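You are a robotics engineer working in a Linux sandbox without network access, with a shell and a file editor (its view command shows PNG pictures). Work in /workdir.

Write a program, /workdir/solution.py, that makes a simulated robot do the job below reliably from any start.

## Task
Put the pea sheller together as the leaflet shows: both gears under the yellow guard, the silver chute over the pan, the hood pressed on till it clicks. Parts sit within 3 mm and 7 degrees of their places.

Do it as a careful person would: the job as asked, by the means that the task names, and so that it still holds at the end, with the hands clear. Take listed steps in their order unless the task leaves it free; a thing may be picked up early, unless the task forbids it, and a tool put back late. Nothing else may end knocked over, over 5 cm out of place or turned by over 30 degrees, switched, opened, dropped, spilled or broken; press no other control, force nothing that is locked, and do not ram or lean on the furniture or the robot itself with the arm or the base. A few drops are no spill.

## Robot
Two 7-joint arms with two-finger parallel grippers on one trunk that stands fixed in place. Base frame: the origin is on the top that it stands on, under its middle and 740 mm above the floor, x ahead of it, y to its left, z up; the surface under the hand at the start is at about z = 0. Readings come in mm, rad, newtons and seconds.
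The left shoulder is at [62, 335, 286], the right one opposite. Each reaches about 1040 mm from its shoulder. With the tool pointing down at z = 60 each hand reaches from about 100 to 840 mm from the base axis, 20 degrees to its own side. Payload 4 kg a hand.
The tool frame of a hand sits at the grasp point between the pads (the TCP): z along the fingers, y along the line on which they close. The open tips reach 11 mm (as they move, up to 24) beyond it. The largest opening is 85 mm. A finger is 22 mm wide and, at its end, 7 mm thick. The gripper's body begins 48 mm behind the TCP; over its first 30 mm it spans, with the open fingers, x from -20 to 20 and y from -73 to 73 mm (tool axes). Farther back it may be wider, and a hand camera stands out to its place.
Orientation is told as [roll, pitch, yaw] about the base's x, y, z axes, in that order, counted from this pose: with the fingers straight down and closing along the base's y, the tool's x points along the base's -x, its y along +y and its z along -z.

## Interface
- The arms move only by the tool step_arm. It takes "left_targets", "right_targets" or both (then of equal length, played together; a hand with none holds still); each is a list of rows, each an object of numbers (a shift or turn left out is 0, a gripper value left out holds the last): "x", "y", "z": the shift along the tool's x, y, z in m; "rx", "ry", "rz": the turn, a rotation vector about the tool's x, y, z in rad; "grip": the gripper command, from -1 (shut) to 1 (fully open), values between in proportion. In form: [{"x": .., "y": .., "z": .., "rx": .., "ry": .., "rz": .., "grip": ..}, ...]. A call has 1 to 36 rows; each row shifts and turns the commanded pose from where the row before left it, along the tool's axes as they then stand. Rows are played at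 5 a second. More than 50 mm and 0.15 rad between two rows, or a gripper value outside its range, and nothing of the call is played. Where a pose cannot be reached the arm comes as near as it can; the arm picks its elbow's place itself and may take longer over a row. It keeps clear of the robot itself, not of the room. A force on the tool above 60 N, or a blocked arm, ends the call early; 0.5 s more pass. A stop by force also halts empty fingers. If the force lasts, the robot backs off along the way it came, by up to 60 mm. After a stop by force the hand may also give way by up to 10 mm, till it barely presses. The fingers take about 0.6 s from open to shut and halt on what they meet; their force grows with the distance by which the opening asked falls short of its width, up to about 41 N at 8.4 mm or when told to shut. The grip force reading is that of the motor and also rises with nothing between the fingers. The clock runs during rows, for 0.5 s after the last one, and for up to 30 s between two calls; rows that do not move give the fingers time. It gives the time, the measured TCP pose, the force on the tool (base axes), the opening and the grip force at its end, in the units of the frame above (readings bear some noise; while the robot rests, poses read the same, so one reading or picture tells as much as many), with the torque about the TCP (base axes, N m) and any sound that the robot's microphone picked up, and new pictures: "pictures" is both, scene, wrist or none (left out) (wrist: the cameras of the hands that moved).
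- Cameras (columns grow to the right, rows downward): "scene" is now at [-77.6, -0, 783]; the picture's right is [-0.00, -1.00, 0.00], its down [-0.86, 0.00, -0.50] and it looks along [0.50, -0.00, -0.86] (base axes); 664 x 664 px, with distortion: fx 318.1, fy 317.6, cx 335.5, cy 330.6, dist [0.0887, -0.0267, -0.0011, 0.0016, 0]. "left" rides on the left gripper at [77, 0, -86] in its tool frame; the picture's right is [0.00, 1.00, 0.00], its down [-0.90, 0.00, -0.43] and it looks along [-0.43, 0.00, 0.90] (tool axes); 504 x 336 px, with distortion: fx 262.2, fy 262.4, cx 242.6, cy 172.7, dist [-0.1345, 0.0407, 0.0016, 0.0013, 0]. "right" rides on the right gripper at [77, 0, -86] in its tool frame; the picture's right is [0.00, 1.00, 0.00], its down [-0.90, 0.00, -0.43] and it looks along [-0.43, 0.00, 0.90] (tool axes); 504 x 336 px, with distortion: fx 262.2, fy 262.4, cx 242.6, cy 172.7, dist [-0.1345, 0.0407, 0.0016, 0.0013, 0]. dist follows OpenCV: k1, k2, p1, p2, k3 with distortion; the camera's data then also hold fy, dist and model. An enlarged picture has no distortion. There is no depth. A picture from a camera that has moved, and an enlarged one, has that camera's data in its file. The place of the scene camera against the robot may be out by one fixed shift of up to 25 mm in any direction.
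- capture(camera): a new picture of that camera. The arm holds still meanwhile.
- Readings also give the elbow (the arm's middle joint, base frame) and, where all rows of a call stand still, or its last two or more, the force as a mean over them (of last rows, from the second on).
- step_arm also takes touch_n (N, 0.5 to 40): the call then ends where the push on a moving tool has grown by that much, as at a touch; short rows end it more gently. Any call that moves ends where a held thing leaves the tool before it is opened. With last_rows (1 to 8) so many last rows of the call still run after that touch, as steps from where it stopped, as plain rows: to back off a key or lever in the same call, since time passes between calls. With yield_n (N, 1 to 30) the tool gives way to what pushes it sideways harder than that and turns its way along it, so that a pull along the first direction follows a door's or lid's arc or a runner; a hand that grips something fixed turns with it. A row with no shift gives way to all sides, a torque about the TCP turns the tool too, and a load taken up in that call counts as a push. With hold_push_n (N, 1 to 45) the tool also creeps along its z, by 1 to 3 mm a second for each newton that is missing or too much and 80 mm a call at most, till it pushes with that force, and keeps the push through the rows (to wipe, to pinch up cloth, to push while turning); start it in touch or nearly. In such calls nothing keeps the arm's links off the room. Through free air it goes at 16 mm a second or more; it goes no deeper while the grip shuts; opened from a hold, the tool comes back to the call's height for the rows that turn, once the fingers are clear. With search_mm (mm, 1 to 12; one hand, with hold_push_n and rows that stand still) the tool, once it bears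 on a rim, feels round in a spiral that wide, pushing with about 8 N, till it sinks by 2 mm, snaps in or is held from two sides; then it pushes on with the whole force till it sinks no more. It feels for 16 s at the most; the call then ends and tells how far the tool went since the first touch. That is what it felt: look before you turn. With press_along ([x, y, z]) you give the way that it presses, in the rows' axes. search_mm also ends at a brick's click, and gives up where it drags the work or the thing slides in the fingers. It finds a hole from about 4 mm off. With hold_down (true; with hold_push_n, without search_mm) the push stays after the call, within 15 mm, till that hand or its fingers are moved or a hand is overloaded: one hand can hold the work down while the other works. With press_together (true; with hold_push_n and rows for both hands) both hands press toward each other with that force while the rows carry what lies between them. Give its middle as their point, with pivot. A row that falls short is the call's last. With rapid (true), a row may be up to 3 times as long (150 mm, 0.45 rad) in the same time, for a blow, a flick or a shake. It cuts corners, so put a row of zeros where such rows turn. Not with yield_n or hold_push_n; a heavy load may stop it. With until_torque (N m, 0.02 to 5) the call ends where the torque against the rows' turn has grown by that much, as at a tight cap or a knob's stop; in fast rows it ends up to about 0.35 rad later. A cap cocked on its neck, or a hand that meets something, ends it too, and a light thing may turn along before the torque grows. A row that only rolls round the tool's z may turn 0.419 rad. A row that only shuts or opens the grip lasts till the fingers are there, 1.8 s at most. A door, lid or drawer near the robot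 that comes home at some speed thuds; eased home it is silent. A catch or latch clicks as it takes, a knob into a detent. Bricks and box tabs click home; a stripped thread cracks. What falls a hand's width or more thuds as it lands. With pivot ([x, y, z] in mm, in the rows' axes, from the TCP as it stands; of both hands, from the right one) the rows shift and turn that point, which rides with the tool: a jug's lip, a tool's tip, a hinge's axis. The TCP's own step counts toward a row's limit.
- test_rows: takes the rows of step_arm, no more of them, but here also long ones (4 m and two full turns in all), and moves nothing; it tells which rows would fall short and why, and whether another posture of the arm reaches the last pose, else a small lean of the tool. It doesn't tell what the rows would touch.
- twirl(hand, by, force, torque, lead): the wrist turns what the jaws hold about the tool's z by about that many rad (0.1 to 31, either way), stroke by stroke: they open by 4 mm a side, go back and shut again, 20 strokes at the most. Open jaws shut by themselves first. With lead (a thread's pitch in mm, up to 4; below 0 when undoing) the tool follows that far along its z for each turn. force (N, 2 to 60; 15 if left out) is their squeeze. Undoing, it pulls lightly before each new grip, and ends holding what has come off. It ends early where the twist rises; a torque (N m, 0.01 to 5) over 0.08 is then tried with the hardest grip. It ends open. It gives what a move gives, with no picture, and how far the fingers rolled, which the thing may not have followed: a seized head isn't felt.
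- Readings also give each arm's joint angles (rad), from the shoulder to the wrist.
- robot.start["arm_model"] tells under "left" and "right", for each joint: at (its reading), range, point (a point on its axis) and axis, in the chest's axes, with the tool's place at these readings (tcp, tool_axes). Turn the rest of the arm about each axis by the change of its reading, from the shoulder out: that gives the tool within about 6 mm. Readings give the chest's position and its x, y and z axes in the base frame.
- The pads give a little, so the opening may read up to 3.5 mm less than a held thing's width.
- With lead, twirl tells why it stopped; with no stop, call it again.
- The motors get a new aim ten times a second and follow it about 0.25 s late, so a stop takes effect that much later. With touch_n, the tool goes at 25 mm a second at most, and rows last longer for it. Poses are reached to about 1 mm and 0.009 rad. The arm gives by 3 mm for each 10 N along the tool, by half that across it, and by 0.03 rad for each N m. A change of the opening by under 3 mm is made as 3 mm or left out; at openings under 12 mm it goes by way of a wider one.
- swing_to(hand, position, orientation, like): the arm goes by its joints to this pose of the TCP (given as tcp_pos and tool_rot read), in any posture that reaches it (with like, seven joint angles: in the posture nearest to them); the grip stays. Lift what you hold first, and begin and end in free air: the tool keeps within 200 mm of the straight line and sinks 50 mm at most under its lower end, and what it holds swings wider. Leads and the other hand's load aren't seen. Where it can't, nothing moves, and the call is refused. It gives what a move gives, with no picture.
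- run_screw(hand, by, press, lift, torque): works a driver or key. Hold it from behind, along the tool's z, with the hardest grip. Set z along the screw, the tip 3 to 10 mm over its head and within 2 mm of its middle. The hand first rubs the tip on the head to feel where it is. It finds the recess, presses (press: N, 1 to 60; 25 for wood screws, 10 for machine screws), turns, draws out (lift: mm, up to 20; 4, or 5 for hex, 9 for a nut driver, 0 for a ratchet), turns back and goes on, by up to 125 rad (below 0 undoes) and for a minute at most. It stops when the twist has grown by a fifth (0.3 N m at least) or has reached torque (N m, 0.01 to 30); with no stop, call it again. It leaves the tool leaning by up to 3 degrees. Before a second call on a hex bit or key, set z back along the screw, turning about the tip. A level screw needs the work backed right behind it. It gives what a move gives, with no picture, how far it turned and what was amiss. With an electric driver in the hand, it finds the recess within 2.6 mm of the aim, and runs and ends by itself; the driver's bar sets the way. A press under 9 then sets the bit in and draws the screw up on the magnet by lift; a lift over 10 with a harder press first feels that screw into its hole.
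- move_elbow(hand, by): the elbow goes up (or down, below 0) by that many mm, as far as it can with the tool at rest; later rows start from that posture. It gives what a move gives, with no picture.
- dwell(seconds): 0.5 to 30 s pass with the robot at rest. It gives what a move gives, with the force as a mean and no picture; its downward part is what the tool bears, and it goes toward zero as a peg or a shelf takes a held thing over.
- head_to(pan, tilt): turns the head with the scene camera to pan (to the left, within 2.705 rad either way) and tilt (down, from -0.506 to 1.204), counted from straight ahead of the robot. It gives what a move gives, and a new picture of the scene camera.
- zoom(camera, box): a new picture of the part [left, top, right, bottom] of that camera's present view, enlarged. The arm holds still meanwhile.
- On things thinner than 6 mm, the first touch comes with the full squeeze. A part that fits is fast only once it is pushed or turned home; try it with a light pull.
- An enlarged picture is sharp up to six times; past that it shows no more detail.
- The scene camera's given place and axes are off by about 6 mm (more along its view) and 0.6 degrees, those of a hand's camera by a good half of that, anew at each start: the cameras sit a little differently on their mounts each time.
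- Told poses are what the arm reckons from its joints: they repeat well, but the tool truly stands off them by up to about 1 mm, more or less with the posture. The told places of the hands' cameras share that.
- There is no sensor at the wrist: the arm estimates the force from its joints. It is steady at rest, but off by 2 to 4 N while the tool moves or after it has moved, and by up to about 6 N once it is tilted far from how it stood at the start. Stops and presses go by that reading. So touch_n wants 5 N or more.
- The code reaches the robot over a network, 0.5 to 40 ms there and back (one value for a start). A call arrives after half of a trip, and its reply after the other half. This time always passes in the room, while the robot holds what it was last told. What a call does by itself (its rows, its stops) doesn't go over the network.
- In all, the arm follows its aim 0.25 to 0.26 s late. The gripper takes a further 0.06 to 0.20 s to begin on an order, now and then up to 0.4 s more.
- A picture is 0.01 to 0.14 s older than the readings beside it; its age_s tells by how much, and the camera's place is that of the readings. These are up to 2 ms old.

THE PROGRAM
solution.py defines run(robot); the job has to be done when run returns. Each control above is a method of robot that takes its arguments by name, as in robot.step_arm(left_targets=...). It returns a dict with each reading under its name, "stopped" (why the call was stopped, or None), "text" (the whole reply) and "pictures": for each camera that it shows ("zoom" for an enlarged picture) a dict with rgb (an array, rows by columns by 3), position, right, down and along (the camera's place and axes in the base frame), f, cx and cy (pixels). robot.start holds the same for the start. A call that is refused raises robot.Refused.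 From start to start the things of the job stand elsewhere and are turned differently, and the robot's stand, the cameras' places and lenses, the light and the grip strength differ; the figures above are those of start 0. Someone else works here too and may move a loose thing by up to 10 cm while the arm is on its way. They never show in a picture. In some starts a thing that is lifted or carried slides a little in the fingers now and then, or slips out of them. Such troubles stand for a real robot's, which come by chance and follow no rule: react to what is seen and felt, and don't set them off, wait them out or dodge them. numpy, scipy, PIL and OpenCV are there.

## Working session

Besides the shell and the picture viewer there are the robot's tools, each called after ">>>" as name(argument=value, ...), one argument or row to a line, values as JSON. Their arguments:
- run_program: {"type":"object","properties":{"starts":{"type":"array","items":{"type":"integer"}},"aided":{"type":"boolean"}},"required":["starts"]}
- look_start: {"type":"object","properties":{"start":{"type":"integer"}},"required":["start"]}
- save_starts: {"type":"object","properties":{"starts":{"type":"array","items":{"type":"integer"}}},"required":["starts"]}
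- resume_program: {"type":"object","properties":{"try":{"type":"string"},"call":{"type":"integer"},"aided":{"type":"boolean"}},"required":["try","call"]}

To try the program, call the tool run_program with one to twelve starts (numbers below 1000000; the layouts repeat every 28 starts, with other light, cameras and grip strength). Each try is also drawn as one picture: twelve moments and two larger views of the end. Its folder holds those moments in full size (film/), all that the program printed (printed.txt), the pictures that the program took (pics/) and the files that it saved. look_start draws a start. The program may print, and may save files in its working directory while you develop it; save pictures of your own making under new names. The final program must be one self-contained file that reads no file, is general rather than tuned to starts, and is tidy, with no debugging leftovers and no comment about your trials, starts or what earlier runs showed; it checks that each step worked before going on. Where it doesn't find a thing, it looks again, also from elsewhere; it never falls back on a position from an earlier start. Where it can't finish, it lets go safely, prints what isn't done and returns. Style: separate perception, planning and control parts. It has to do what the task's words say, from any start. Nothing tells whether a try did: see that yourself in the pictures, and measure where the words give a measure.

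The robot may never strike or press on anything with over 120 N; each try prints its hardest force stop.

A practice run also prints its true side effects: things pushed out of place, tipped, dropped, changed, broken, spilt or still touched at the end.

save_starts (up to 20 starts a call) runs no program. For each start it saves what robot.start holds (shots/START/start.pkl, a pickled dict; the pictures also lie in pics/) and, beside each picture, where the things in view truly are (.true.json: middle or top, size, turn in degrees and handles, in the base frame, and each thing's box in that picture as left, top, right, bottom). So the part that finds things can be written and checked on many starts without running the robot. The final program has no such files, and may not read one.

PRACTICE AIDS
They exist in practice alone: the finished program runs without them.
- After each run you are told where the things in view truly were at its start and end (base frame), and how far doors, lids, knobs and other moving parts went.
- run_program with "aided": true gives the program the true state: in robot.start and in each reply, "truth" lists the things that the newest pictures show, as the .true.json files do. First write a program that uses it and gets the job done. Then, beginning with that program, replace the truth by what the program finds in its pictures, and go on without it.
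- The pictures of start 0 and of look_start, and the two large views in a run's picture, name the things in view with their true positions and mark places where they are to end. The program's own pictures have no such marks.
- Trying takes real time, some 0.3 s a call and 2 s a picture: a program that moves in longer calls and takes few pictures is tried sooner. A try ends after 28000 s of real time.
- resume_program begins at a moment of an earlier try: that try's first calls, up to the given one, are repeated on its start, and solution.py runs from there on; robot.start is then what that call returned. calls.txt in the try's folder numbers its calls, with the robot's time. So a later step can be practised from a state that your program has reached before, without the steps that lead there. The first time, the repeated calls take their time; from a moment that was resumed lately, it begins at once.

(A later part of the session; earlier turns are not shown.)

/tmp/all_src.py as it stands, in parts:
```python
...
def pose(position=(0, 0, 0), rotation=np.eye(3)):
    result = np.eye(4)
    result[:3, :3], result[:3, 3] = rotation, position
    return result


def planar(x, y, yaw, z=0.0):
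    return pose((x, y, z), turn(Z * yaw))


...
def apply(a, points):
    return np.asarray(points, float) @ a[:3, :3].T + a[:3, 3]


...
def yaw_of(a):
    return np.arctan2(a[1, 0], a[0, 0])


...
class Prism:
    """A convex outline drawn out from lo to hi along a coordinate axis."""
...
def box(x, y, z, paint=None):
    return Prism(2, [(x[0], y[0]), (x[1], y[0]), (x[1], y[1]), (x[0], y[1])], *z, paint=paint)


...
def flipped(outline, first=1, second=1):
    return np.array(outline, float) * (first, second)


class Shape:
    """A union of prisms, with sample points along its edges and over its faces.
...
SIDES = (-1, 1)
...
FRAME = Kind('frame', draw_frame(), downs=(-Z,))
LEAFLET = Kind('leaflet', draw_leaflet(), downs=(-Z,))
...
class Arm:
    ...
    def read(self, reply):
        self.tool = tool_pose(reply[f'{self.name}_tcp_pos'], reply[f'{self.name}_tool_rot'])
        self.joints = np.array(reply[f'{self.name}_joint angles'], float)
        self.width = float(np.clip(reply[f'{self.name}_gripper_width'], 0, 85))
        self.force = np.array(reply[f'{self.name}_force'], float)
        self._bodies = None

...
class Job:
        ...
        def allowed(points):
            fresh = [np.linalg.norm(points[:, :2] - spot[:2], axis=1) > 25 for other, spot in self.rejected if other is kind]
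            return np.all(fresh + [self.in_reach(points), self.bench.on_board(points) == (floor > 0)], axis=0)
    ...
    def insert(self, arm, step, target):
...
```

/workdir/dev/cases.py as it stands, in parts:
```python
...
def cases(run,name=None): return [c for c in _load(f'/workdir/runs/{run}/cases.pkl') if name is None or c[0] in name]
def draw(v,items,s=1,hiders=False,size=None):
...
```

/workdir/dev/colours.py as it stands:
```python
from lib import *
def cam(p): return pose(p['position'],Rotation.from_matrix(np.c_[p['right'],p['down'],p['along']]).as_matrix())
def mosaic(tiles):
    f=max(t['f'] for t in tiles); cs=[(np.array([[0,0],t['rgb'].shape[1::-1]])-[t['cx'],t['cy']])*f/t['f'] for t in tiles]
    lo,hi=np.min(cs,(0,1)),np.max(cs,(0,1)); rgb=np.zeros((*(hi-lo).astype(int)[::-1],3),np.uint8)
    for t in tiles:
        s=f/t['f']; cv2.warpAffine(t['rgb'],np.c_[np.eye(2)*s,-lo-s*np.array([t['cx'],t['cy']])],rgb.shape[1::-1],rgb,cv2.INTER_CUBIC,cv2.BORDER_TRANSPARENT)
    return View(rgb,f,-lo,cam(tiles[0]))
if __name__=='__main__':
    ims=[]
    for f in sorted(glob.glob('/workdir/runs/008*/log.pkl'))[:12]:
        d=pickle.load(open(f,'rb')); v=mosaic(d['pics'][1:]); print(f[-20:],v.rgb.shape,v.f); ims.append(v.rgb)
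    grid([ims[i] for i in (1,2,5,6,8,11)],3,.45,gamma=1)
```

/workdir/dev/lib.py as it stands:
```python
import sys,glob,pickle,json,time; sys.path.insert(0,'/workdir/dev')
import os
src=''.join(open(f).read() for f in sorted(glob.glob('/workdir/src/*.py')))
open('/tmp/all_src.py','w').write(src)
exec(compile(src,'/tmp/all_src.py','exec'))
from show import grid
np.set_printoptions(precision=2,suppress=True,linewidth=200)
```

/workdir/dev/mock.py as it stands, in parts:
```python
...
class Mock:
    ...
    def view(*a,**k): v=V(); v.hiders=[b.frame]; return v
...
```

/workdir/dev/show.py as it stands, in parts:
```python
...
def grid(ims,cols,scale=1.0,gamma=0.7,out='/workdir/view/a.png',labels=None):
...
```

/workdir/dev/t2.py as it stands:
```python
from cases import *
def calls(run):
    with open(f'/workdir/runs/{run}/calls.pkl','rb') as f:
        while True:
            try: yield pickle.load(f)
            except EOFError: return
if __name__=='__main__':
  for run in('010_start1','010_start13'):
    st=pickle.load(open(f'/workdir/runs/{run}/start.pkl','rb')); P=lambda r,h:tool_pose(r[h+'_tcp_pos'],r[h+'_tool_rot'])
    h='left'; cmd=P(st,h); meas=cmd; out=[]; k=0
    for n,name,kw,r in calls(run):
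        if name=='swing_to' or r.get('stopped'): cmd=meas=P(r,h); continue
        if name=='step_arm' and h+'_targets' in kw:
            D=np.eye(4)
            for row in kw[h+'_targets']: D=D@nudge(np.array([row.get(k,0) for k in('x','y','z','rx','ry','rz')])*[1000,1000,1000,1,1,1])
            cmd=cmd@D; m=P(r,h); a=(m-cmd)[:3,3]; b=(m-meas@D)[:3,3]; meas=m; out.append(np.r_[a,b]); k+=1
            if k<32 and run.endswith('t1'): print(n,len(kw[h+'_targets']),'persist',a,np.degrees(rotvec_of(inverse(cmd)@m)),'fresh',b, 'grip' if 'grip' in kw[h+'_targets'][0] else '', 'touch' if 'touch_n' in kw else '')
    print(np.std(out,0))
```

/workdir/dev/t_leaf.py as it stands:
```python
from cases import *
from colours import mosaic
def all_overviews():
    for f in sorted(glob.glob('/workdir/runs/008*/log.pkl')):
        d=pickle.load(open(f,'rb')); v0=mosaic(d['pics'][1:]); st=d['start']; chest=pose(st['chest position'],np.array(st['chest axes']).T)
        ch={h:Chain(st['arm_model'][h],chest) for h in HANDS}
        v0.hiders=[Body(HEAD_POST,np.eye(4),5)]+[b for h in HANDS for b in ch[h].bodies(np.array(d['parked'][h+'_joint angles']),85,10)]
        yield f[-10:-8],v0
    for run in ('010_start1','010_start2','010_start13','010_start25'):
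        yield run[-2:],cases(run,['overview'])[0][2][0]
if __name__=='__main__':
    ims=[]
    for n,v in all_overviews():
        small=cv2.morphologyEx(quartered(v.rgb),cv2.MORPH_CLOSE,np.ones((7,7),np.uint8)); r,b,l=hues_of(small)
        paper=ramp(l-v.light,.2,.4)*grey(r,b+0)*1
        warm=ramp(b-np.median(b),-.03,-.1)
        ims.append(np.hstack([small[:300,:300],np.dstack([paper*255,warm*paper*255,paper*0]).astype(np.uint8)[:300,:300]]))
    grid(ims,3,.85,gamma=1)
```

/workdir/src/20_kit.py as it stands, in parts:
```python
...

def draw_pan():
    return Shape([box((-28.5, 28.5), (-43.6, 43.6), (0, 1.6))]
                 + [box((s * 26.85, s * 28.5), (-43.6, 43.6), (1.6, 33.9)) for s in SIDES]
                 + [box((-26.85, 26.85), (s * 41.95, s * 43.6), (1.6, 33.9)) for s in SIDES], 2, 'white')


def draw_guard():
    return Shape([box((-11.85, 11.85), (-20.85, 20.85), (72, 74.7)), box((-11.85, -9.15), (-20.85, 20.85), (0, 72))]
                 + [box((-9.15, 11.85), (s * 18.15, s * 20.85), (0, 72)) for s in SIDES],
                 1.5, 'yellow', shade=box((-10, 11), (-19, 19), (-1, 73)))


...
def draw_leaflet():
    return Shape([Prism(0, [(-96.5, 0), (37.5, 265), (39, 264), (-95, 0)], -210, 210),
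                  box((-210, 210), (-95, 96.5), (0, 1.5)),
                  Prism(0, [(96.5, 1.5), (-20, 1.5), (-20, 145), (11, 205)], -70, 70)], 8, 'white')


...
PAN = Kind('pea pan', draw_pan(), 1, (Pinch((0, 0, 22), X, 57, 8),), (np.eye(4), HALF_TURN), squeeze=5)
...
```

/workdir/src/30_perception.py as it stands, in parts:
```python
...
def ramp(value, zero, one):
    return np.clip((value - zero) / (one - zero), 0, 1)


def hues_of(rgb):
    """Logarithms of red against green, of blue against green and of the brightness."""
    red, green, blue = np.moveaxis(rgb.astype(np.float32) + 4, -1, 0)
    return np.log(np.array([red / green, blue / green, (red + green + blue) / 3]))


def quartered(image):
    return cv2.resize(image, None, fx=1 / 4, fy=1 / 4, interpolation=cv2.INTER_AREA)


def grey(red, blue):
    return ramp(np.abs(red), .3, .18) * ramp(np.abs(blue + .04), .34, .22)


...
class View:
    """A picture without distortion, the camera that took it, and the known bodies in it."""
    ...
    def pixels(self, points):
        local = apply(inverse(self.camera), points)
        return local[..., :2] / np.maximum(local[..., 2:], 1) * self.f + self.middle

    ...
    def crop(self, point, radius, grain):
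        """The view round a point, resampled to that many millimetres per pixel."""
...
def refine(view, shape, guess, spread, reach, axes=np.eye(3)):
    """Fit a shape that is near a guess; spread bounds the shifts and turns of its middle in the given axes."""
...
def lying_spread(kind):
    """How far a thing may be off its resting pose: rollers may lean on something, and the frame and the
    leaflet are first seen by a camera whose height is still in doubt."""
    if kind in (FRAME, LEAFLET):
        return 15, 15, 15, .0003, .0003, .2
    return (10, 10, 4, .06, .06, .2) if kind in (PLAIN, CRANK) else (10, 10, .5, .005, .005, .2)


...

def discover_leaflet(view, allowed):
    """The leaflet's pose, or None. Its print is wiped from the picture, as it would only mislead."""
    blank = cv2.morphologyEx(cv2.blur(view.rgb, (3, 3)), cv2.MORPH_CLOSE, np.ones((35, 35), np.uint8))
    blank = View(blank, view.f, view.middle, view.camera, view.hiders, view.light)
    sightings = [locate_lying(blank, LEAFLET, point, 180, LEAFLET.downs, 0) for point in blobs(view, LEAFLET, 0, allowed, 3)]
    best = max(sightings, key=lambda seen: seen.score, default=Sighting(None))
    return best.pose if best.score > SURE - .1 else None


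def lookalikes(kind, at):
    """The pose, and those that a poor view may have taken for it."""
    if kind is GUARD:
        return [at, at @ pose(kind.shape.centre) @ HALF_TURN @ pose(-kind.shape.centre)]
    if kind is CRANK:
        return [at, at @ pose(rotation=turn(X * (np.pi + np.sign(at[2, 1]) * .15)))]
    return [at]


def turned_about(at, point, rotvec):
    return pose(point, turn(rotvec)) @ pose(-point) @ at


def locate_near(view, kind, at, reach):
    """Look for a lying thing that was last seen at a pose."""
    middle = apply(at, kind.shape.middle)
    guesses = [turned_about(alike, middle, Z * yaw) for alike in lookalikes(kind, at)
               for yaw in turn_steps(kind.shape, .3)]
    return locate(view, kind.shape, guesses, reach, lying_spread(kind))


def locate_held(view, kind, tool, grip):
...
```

View /workdir/view/a.png

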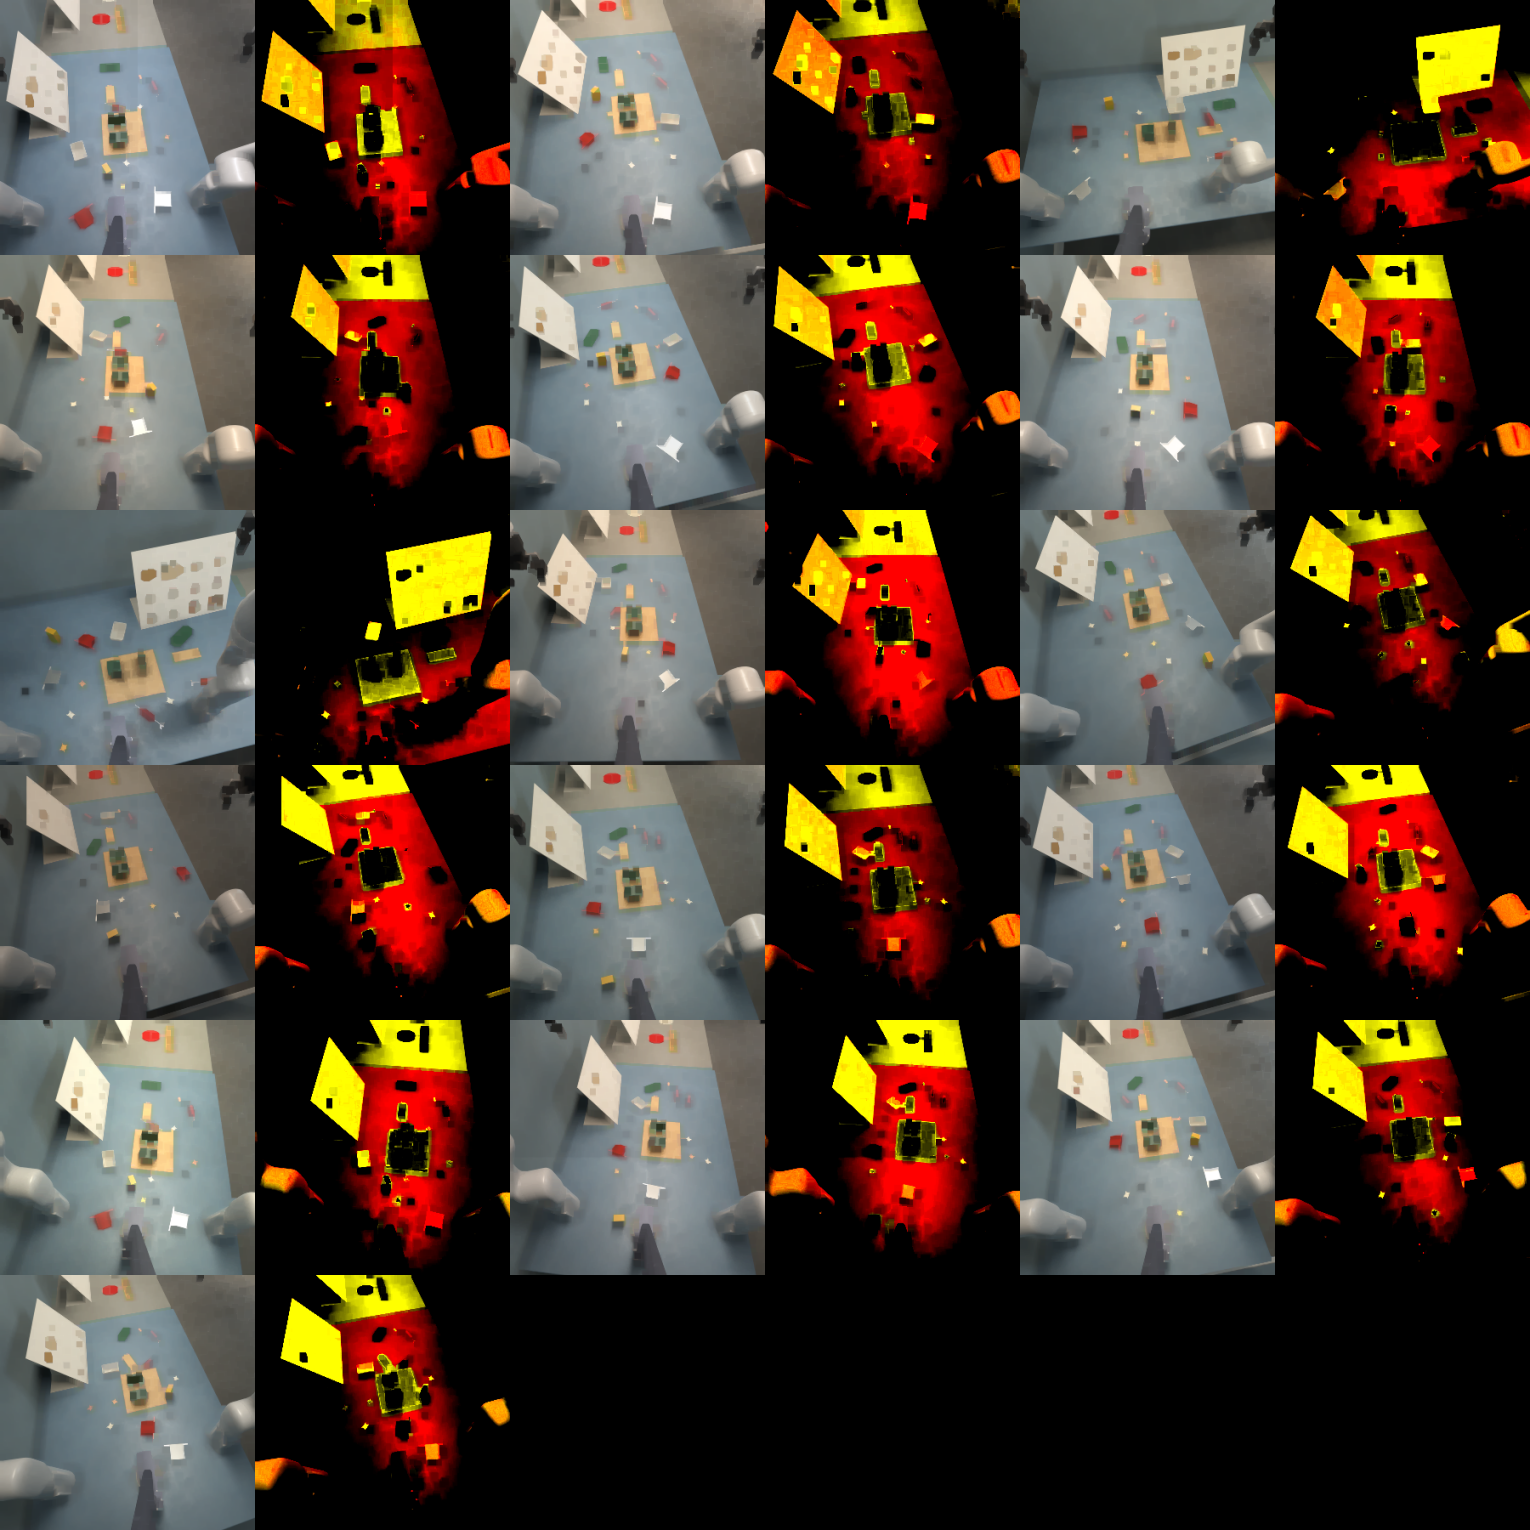

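```bash
cd /workdir; python - <<'E'
import re
p='src/30_perception.py'; s=open(p).read()
a=s.index('def discover_leaflet'); b=s.index('def lookalikes')
s=s[:a]+'''def discover_leaflet(view, allowed):
    """The leaflet's pose, or None. Its sheet is found as a patch of printed paper, and then fitted by its border."""
    blank = cv2.morphologyEx(cv2.blur(view.rgb, (3, 3)), cv2.MORPH_CLOSE, np.ones((35, 35), np.uint8))
    red, blue, light = hues_of(quartered(blank))
    ink = cv2.GaussianBlur(ramp(light - hues_of(quartered(view.rgb))[2], .05, .15), (0, 0), 4)
    paper = np.pad(grey(red, blue) * ramp(light - view.light, .15, .35) * ramp(blue - np.median(blue), -.02, -.07)
                   * ramp(ink, .05, .2), 1)
    corners = LEAFLET.shape.prisms[0].verts[[0, 1, 4]]
    across, up = (grid.reshape(-1, 1) for grid in np.meshgrid(*[np.linspace(-.06, 1.06, 10)] * 2))
    sheet = corners[0] + across * (corners[2] - corners[0]) + up * (corners[1] - corners[0])
    inside = ((np.abs(across - .5) < .5) & (np.abs(up - .5) < .5))[:, 0]
    weights = np.where(inside, 1 / inside.sum(), -1 / (~inside).sum())

    def paper_at(points):
        column, row = np.moveaxis(np.clip(view.pixels(points) / 4 + 1, 0, np.array(paper.shape[::-1]) - 1), -1, 0)
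        return paper[row.astype(int), column.astype(int)]
    spots = np.stack(np.meshgrid(np.arange(0, 1100, 15.), np.arange(-800, 800, 15.), 0.), axis=-1).reshape(-1, 3)
    spots = spots[allowed(spots) & (paper_at(spots + Z * sheet[:, 2].mean()) > .3)]
    if not len(spots):
        return None
    yaws = np.arange(90) * np.pi / 45
    merits = np.array([paper_at(spots[:, None] + apply(planar(0, 0, yaw), sheet)) @ weights for yaw in yaws])
    if merits.max() < .4:
        return None
    yaw, spot = np.unravel_index(merits.argmax(), merits.shape)
    blank = View(blank, view.f, view.middle, view.camera, view.hiders, view.light)
    return refine(blank, LEAFLET.shape, planar(*spots[spot, :2], yaws[yaw]), (15, 15, .1, 3e-4, 3e-4, .05), 14).pose


'''+s[b:]
s=s.replace('''    """How far a thing may be off its resting pose: rollers may lean on something, and the frame and the
    leaflet are first seen by a camera whose height is still in doubt."""
    if kind in (FRAME, LEAFLET):''','''    """How far a thing may be off its resting pose: rollers may lean on something, and the frame is first seen
    by a camera whose height is still in doubt."""
    if kind is FRAME:''')
open(p,'w').write(s)
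E
cd dev; cat > t_leaf2.py <<'E'
from t_leaf import *
ims=[]; allowed=lambda p:(np.min([np.linalg.norm(p[:,:2]-(62,s*335),axis=1) for s in SIDES],0)<1080)&(p[:,0]>-80)
o=lib.refine
def spy(*a):
    r=o(*a); print('   from',a[2][:2,3],np.degrees(yaw_of(a[2])).round(),'score %.2f'%r.score,'merit',end=' '); import inspect; print(inspect.currentframe().f_back.f_locals['merits'].max().round(2),end=' '); return r
lib.refine=spy
for n,v in all_overviews():
    t0=time.time(); r=discover_leaflet(v,allowed); print(n,r[:3,3],np.degrees(yaw_of(r)).round(1),'%.1fs'%(time.time()-t0))
    ims.append(draw(v.crop(apply(r,LEAFLET.shape.centre),330,1.75),[(LEAFLET.shape,r,n)]))
grid(ims,4,1,gamma=1)
E
python t_leaf2.py
```

```text
   from [600. 340.] 4.0 score 0.39 merit 0.98 29 [611.41 333.63  -0.  ] 4.6 1.7s
   from [735. 295.] -8.0 score 0.33 merit 0.85 32 [738.05 289.88  -0.  ] -6.5 1.5s
   from [ 660. -350.] -84.0 score 0.35 merit 0.96 35 [ 682.69 -360.7    -0.  ] -83.7 1.9s
   from [795. 325.] 4.0 score 0.37 merit 0.85 37 [786.76 330.63   0.  ] 4.1 1.4s
   from [765. 310.] 4.0 score 0.30 merit 0.93 40 [759.21 306.57  -0.  ] 3.7 1.5s
   from [780. 280.] -4.0 score 0.30 merit 0.78 44 [790.53 284.82   0.  ] 0.3 2.4s
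   from [ 540. -350.] -88.0 score 0.42 merit 0.98 48 [ 551.15 -364.71    0.  ] -86.4 2.3s
   from [705. 310.] -4.0 score 0.30 merit 0.9 49 [727.77 318.93   0.  ] -3.9 1.9s
   from [795. 250.] -8.0 score 0.15 merit 0.93 51 [811.47 259.97   0.  ] -6.6 2.5s
   from [795. 280.] 4.0 score 0.18 merit 0.86 52 [803.79 283.04  -0.  ] 6.9 2.0s
   from [690. 295.] 4.0 score 0.22 merit 0.96 58 [699.69 293.23  -0.  ] 5.3 2.3s
   from [690. 295.] 0.0 score 0.30 merit 0.97 66 [697.04 296.43  -0.  ] -0.9 2.0s
   from [645. 310.] 4.0 score 0.32 merit 0.91 t1 [641.97 317.08   0.  ] 4.0 2.4s
   from [705. 295.] 4.0 score 0.35 merit 0.93 t2 [714.57 291.27  -0.  ] 5.5 1.3s
   from [765. 295.] 0.0 score 0.35 merit 0.88 13 [778.9  300.98  -0.  ] 3.6 1.8s
   from [690. 325.] 0.0 score 0.30 merit 0.96 25 [699.35 326.3   -0.  ] 0.6 2.8s
```

View /workdir/view/a.png

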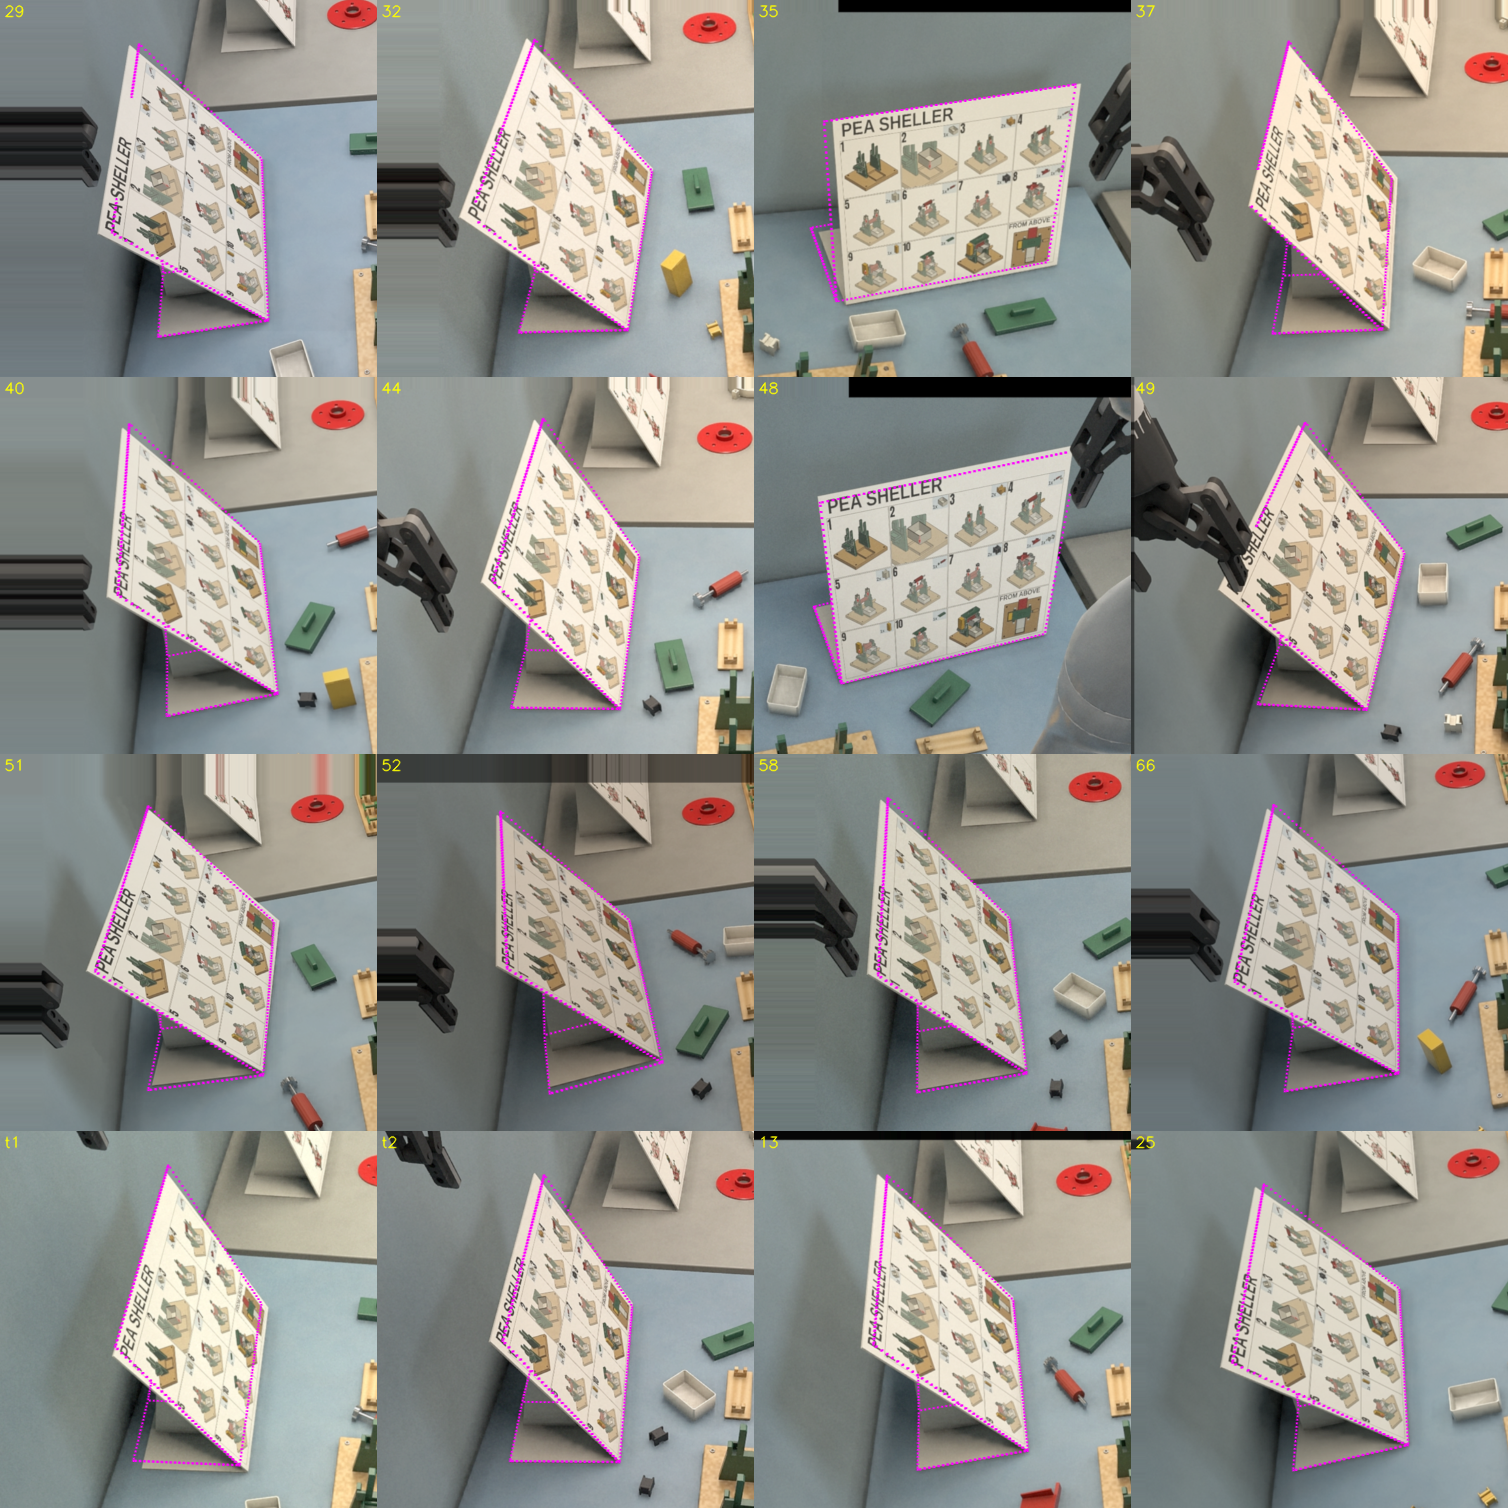

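```bash
cd /workdir/dev; cat > /tmp/t.py <<'E'
import sys; sys.path.insert(0,'/workdir/dev')
from t_leaf import *
allowed=lambda p:(np.min([np.linalg.norm(p[:,:2]-(62,s*335),axis=1) for s in SIDES],0)<1080)&(p[:,0]>-80)
V=[]
for n,v in all_overviews():
    r=discover_leaflet(v,allowed); b=cv2.morphologyEx(cv2.blur(v.rgb,(3,3)),cv2.MORPH_CLOSE,np.ones((35,35),np.uint8)); V.append((View(b,v.f,v.middle,v.camera,v.hiders,v.light),r))
for ang,L in ((27,297),(28.5,297),(30,297),(31.5,297),(30,302),(30,292)):
    a=np.radians(ang); y,z=-96.5+L*np.sin(a),L*np.cos(a)
    sh=Shape([Prism(0, [(-96.5, 0), (y,z), (y+1.5,z-1), (-95, 0)], -210, 210),box((-210, 210), (-95, 96.5), (0, 1.5))],8,'white')
    R=[refine(v,sh,r,(15,15,15,3e-4,3e-4,.05),14) for v,r in V]; print(ang,L,y,z,np.mean([r.score for r in R]).round(3),np.array([r.pose[2,3] for r in R]).round())
E
python /tmp/t.py
```

```text
27 297 38.335178422645384 264.62893768394525 0.409 [ -3.  -4.  14.   9.  -6.  -9.  19.  23.  18. -17.  -8.  25.  -0.  -0.  -0. -11.]
28.5 297 45.21615179710369 261.0086824606037 0.536 [-4. 22. 11. 17. 19. 25. 16. 14. 10. 10. 21. 15. 26. -0. 28. 21.]
30 297 51.99999999999997 257.2095449239783 0.599 [14. 15. 10.  6.  7. 13. 14.  5.  3. -6.  7.  4. 10. 20. 17. 11.]
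31.5 297 58.682073720636794 253.23412881316537 0.554 [ 10.   8.   8.  -5.  -2.   4.  11.  -1.  -4. -18.  -3.  -3.   3.  17.   6.   4.]
30 302 54.49999999999997 261.5396719429005 0.658 [  7.   8.  -3.  -7.  -5.   2.   1.  -2. -10. -18.  -4.  -7.   2.  11.  10.   1.]
30 292 49.49999999999997 252.8794179050561 0.53 [ 8. 24. 23. 13. 15. 27. 10. 13. 16.  3. 14. 12. 17. 29. 27. 26.]
```

```bash
cd /workdir; sed -i 's/\[(-96.5, 0), (37.5, 265), (39, 264), (-95, 0)\]/[(-96.5, 0), (54.5, 261.5), (56, 260.5), (-95, 0)]/; s/(-20, 1.5), (-20, 145), (11, 205)\]/(-20, 1.5), (-20, 128), (22, 201)]/' src/20_kit.py; cd dev; python - <<'E'
from cases import *
ims=[]
for run in ('010_start1','010_start13'):
    for c in cases(run,['locate_near','locate_held','locate_seated']):
        if c[2][1] is PAN and len(ims)<6 and c[1] not in (50,):
            v=c[2][0]; r=c[3]; print(run,c[0],c[1],r.score)
            w=v.crop(apply(r.pose,PAN.shape.centre),62,.24); ims.append(draw(w,[]))
grid(ims,3,1,gamma=1)
E
```

```text
010_start1 locate_near 42 0.765265157990912
010_start1 locate_held 56 0.6722263885621235
010_start1 locate_held 59 0.6580014502158812
010_start1 locate_seated 64 0.7154333158044256
010_start13 locate_near 45 0.7486912581720677
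010_start13 locate_held 53 0.6736314320820199
```

View /workdir/view/a.png

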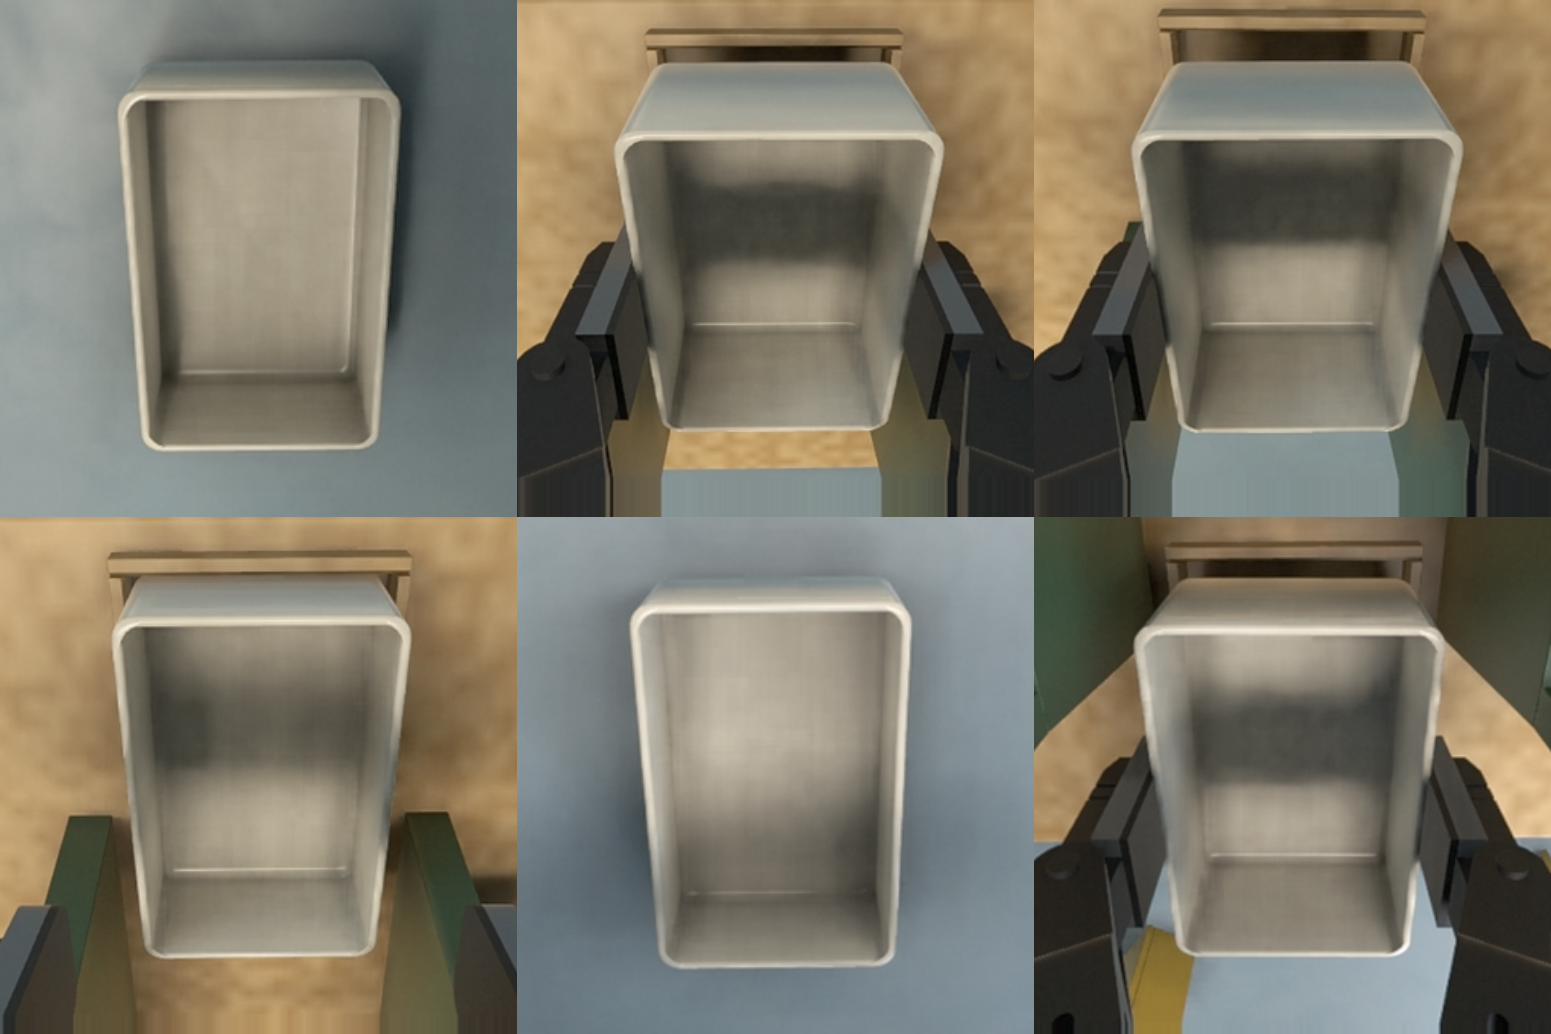

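```bash
cd /workdir/dev; cat > /tmp/t.py <<'E'
import sys; sys.path.insert(0,'/workdir/dev')
from cases import *
C=[c for run in ('010_start1','010_start13') for c in cases(run,['locate_near','locate_held','locate_seated']) if c[2][1] is PAN]
print([t for t in C[0][4]['t'] if t['name']=='pea pan'])
def pan(w=28.5,l=43.6,h=33.9,t=1.65,z0=1,f=1.6,c=3):
    def octagon(x,y,c): return [(s*a,u*b) for s,u,o in((1,1,1),(-1,1,-1),(-1,-1,1),(1,-1,-1)) for a,b in ((x,y-c),(x-c,y))[::o]]
    O,I=octagon(w,l,c),octagon(w-t,l-t,c-.586*t)
    return Shape([Prism(2,I,0,f)]+[Prism(2,[O[k-1],O[k],I[k],I[k-1]],z0,h) for k in range(8)],2,'white')
def ev(sh,v=False):
    S=[]
    for c in C:
        r=refine(c[2][0],sh,c[3].pose,(3,3,3,.03,.03,.03),1.5); S.append(r.score)
        t=[t for t in c[4]['t'] if t['name']=='pea pan']
        if v: print(c[0],c[1],'%.2f'%r.score,apply(r.pose,sh.centre)-t[0]['centre'] if t else '',np.degrees(np.arccos(r.pose[2,2])).round(1),t[0]['tilt'] if t else '')
    return np.mean(S)
ev(PAN.shape,1); P=dict(w=28.5,l=43.6,h=33.9,t=1.65,z0=1,f=1.6,c=3); best=ev(pan(**P),1); print(best)
for it in range(2):
  for k,d in (('z0',.5),('t',.2),('w',.2),('l',.2),('h',.3),('f',.4),('c',.5)):
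    for s in(1,-1):
        while True:
            Q=dict(P); Q[k]+=s*d; e=ev(pan(**Q)) if Q[k]>=0 else 0
            if e>best+.002: P,best=Q,e
            else: break
  print(P,best)
sh=pan(**P); ev(sh,1)
grid([draw(c[2][0].crop(apply(c[3].pose,sh.centre),62,.24),[(sh,refine(c[2][0],sh,c[3].pose,(3,3,3,.03,.03,.03),1.5).pose,'')]) for c in C[:3]],3,1,gamma=1)
E
python /tmp/t.py
```

```text
[{'name': 'pea pan', 'centre': [307.0, 151.0, 17.0], 'size': [57.0, 87.0, 34.0], 'yaw': -75.0, 'tilt': 0, 'foot_top_z': [0.0, 34.0]}]
locate_near 42 0.76 [ 0.46 -0.1  -0.82] 0.3 0
locate_held 50 0.73 [-0.47  0.43 -0.22] 0.2 0
locate_held 56 0.67 [0.19 1.3  1.27] 5.7 4
locate_held 59 0.67 [-0.21  0.9   0.58] 0.3 1
locate_seated 64 0.72 [ 0.18  1.1  -0.51] 1.4 0
locate_near 45 0.76 [ 1.06 -0.64  0.23] 0.6 0
locate_held 53 0.66 [ 0.95 -0.87  1.53] 1.8 1
locate_seated 59 0.79 [1.18 0.03 0.47] 0.6 0
locate_near 42 0.89 [ 0.35 -0.12 -0.68] 0.3 0
locate_held 50 0.85 [-0.5   0.3  -0.18] 0.2 0
locate_held 56 0.77 [0.11 0.94 1.65] 5.9 4
locate_held 59 0.78 [-0.29  0.41  0.98] 0.6 1
locate_seated 64 0.75 [ 0.13  1.24 -0.63] 1.3 0
locate_near 45 0.87 [ 1.07 -0.68  0.18] 0.6 0
locate_held 53 0.71 [ 1.03 -0.84  1.42] 1.6 1
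locate_seated 59 0.86 [1.16 0.06 0.53] 0.6 0
0.8106918670962009
{'w': 28.5, 'l': 43.6, 'h': 33.9, 't': 1.65, 'z0': 1, 'f': 1.6, 'c': 3} 0.8106918670962009
{'w': 28.5, 'l': 43.6, 'h': 33.9, 't': 1.65, 'z0': 1, 'f': 1.6, 'c': 3} 0.8106918670962009
locate_near 42 0.89 [ 0.35 -0.12 -0.68] 0.3 0
locate_held 50 0.85 [-0.5   0.3  -0.18] 0.2 0
locate_held 56 0.77 [0.11 0.94 1.65] 5.9 4
locate_held 59 0.78 [-0.29  0.41  0.98] 0.6 1
locate_seated 64 0.75 [ 0.13  1.24 -0.63] 1.3 0
locate_near 45 0.87 [ 1.07 -0.68  0.18] 0.6 0
locate_held 53 0.71 [ 1.03 -0.84  1.42] 1.6 1
locate_seated 59 0.86 [1.16 0.06 0.53] 0.6 0
```

```bash
cd /workdir; python - <<'E'
p='src/20_kit.py'; s=open(p).read()
a=s.index('def draw_pan'); b=s.index('def draw_guard')
s=s[:a]+'''def draw_pan():
    def octagon(x, y, cut):
        half = [(-x, y - cut), (cut - x, y), (x - cut, y), (x, y - cut)]
        return np.vstack([half, flipped(half, -1, -1)])
    outer, inner = octagon(28.5, 43.6, 3), octagon(26.85, 41.95, 2)
    walls = [Prism(2, [outer[k - 1], outer[k], inner[k], inner[k - 1]], 1, 33.9) for k in range(8)]
    return Shape([Prism(2, inner, 0, 1.6), *walls], 2, 'white')


'''+s[b:]
open(p,'w').write(s)
E
cat dev/layouts.py; grep -h "test:" runs/010*/log.txt | cut -c1-220 | head; grep -h EXTRA runs/010*/log.txt | cut -c1-220 | head -20; python - <<'E'
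import sys; sys.path.insert(0,'/workdir/dev')
from t2 import *
n=0
for run in('010_start1','010_start13'):
  for k,name,kw,r in calls(run):
    if name=='test_rows' and 'fall short' in r['text'] and n<3: print(r['text']); n+=1
E
```

```text
from lib import *
from colours2 import KN,truth_pose
out={}
for s in range(28):
    st=pickle.load(open(f'../shots/{s}/start.pkl','rb')); th=json.load(open(f'../shots/{s}/pics/000_scene.true.json'))['things']
    p=st['pictures']['scene']; K=np.array([[p['f'],0,p['cx']],[0,p['fy'],p['cy']],[0,0,1]]); D=np.array(p['dist'])
    K2=np.array([[800,0,800],[0,800,800],[0,0,1.]]); m=cv2.initUndistortRectifyMap(K,D,None,K2,(1600,1600),cv2.CV_32FC1)
    v=View(cv2.remap(p['rgb'],*m,cv2.INTER_CUBIC),800,(800,800),camera_pose(p))
    e=[]
    for t in th:
        b=np.array(t['box'],float); c=cv2.undistortPoints(((b[:2]+b[2:])/2-.5)[None,None],K,D,P=K2)[0,0]
        e.append(np.array(t['centre'])-v.points_at(c,np.array(t['centre'])))
    v.camera=shifted(v.camera,np.median(e,0))
    arms=[Arm(h,st) for h in HANDS]; v.hiders=[b for a in arms for b in a.bodies()]+[Body(HEAD_POST,np.eye(4))]
    ok=lambda q:(q[:,0]>100)&(q[:,0]<1000)&(np.abs(q[:,1])<500)
    f=discover(v,FRAME,1,ok,FRAME.downs)
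    if not f:
        f=[max((locate_lying(v,FRAME,q,60,FRAME.downs,0) for q in blobs(v,FRAME,0,ok,3)),key=lambda x:x.score).pose]
    f=f[0]; o=v.points_at(v.pixels(f[:3,3]),np.zeros(3))
    l=discover_leaflet(v,ok); r=discover(v,REST,1,ok,REST.downs)
    out[s]=dict(frame=(o[0],o[1],yaw_of(f)),leaflet=l,rest=r,things=th)
    print(s,len(th),np.round(out[s]['frame'],2),None if l is None else (l[:2,3].round(),round(yaw_of(l),2)),[x[:2,3].round() for x in r],set(t['name'] for t in th)-set(k.name for k in PARTS))
pickle.dump(out,open('layouts.pkl','wb'))
 101.2 #65     test: right hand would fall short: row 7, 8, 9, 10 (row 7: the arm would meet the other arm; short by 65.0 mm and 0.314 rad; no clear posture reaches the la
 101.2 #66     test: right hand would fall short: row 7, 8, 9, 10 (row 7: the arm would meet the other arm; short by 99.0 mm and 0.489 rad; no clear posture reaches the la
 101.2 #67     test: right hand would fall short: row 7, 8, 9, 10 (row 7: the arm would meet the other arm; short by 65.0 mm and 0.314 rad; no clear posture reaches the la
 101.2 #68     test: right hand would fall short: row 7, 8, 9, 10 (row 7: the arm would meet the other arm; short by 99.0 mm and 0.489 rad; no clear posture reaches the la
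 101.2 #69     test: right hand would fall short: row 8, 9, 10, 11, 12, 13, 14 (row 8: the arm would meet the other arm; short by 39.0 mm and 0.733 rad; no clear posture r
 101.2 #70     test: right hand would fall short: row 8, 9, 10, 11, 12, 13, 14 (row 8: the arm would meet the other arm; short by 28.0 mm and 0.506 rad; no clear posture r
 101.2 #71     test: right hand would fall short: row 8, 9, 10, 11, 12, 13, 14 (row 8: the arm would meet the other arm; short by 39.0 mm and 0.733 rad; no clear posture r
 101.2 #72     test: right hand would fall short: row 7, 8, 9, 10, 11, 12, 13, 14 (row 7: the arm would meet the other arm; short by 19.0 mm and 0.349 rad; no clear postur
 101.2 #73     test: right hand would fall short: row 8, 9, 10, 11 (row 8: the arm would meet the other arm; short by 65.0 mm and 0.314 rad; no clear posture reaches the l
 101.2 #74     test: right hand would fall short: row 8, 9, 10, 11 (row 8: the arm would meet the other arm; short by 99.0 mm and 0.489 rad; no clear posture reaches the l
 216.5 #173    EXTRA {'stops so far': 1, 'stopped in row 16 (left hand)': 'the arm was blocked (hand on something outside); the commanded pose is now the measured one'}
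 219.8 #175    EXTRA {'stops so far': 1}
 136.2 #125    EXTRA {'stopped in row 4 (left hand)': 'the held thing left the tool; the commanded pose is now the measured one'}
 210.3 #180    EXTRA {'heard': 'thud', 'stopped in row 11 (right hand)': 'the held thing left the tool; the commanded pose is now the measured one'}
right hand would fall short: row 7, 8, 9, 10 (row 7: the arm would meet the other arm; short by 65.0 mm and 0.314 rad; no clear posture reaches the last pose from here; it does with the tool turned by [0.0, -0.262, 0.0] rad about the base axes)
right hand would fall short: row 7, 8, 9, 10 (row 7: the arm would meet the other arm; short by 99.0 mm and 0.489 rad; no clear posture reaches the last pose from here; it does with the tool turned by [0.0, -0.262, 0.0] rad about the base axes)
right hand would fall short: row 7, 8, 9, 10 (row 7: the arm would meet the other arm; short by 65.0 mm and 0.314 rad; no clear posture reaches the last pose from here; it does with the tool turned by [0.0, -0.262, 0.0] rad about the base axes)
```

```bash
cd /workdir/dev; export OMP_NUM_THREADS=1; time python layouts.py 2>&1 | cut -c1-150
```

```text
0 13 [491.29 -28.9   -0.  ] (array([653., 301.]), np.float64(0.05)) [array([740., -23.])] {'roller hood'}
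1 14 [388.92 -28.89   0.  ] (array([598., 313.]), np.float64(0.07)) [array([638.,  -9.])] {'leaflet', 'roller hood'}
2 14 [440.17 -29.96   0.01] (array([714., 308.]), np.float64(0.1)) [array([693.,  -9.])] {'leaflet', 'roller hood'}
3 13 [491.71 -29.37  -0.  ] (array([730., 295.]), np.float64(-2.3)) [array([764.,   5.])] {'roller hood'}
4 14 [489.7  -30.97  -0.01] (array([757., 285.]), np.float64(-0.15)) [array([744., -13.])] {'leaflet', 'roller hood'}
5 13 [488.51 -28.65   0.  ] (array([828., 249.]), np.float64(0.04)) [array([734.,  -7.])] {'roller hood'}
6 13 [491.97 -31.5   -0.01] (array([812., 213.]), np.float64(0.09)) [] {'roller hood'}
7 14 [ 318.02 -140.52   -1.58] (array([ 654., -404.]), np.float64(-1.47)) [array([ 320., -383.])] {'roller hood', 'roller rest'}
8 13 [489.61 -28.76   0.  ] (array([841., 290.]), np.float64(0.08)) [array([740.,  -9.])] {'roller hood'}
9 13 [493.29 -28.14   0.01] None [array([741.,  -6.])] {'roller hood'}
10 13 [491.04 -31.52  -0.01] (array([706., 295.]), np.float64(-0.04)) [array([742., -12.])] {'roller hood'}
11 13 [491.3  -30.29  -0.  ] (array([443., -50.]), np.float64(-3.09)) [array([746., -10.])] {'roller hood'}
12 14 [490.71 -30.38   0.  ] (array([771., 307.]), np.float64(0.05)) [array([744.,  -9.])] {'leaflet', 'roller hood'}
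13 15 [440.05 -30.36   0.01] (array([785., 283.]), np.float64(0.07)) [array([693.,  -7.])] {'leaflet', 'roller hood', 'roller rest'}
14 14 [491.23 -32.33   0.  ] (array([393., -82.]), np.float64(0.2)) [array([749., -11.])] {'leaflet', 'roller hood'}
15 14 [490.3  -30.01  -0.  ] (array([699., 249.]), np.float64(0.08)) [array([739., -10.])] {'leaflet', 'roller hood'}
16 14 [489.78 -29.9    0.  ] (array([417., -39.]), np.float64(-3.03)) [array([738., -10.])] {'leaflet', 'roller hood'}
17 14 [491.71 -30.45  -0.01] (array([445., -55.]), np.float64(3.14)) [array([741., -13.])] {'leaflet', 'roller hood'}
18 13 [489.71 -30.46  -0.  ] (array([830., 256.]), np.float64(-0.11)) [array([737., -10.])] {'roller hood'}
19 13 [491.93 -29.86   0.  ] (array([464., -52.]), np.float64(-3.14)) [array([765., -21.])] {'roller hood'}
20 15 [270.87 -89.62  -1.57] (array([ 576., -384.]), np.float64(-1.5)) [array([ 293., -339.])] {'leaflet', 'roller hood', 'roller rest'}
21 13 [491.15 -29.53  -0.  ] (array([708., 328.]), np.float64(-2.31)) [array([739., -10.])] {'roller hood'}
22 13 [494.11 -29.98   0.01] (array([690., 310.]), np.float64(0.52)) [array([748.,  -8.])] {'roller hood'}
23 13 [490.4 -30.1  -0. ] (array([423., -48.]), np.float64(-3.06)) [array([741., -10.])] {'roller hood'}
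24 13 [490.92 -29.81   0.  ] (array([793., 234.]), np.float64(-2.61)) [array([737.,  -8.])] {'roller hood'}
25 14 [390.16 -29.47   0.  ] (array([710., 317.]), np.float64(0.01)) [array([590., -20.])] {'roller hood', 'roller rest'}
26 13 [489.87 -29.34   0.  ] (array([617., 336.]), np.float64(0.74)) [array([744.,  34.])] {'roller hood'}
27 13 [489.1  -30.52   0.  ] None [array([739., -10.])] {'roller hood'}
real	3m57.967s
user	3m0.806s
sys	0m7.801s
```

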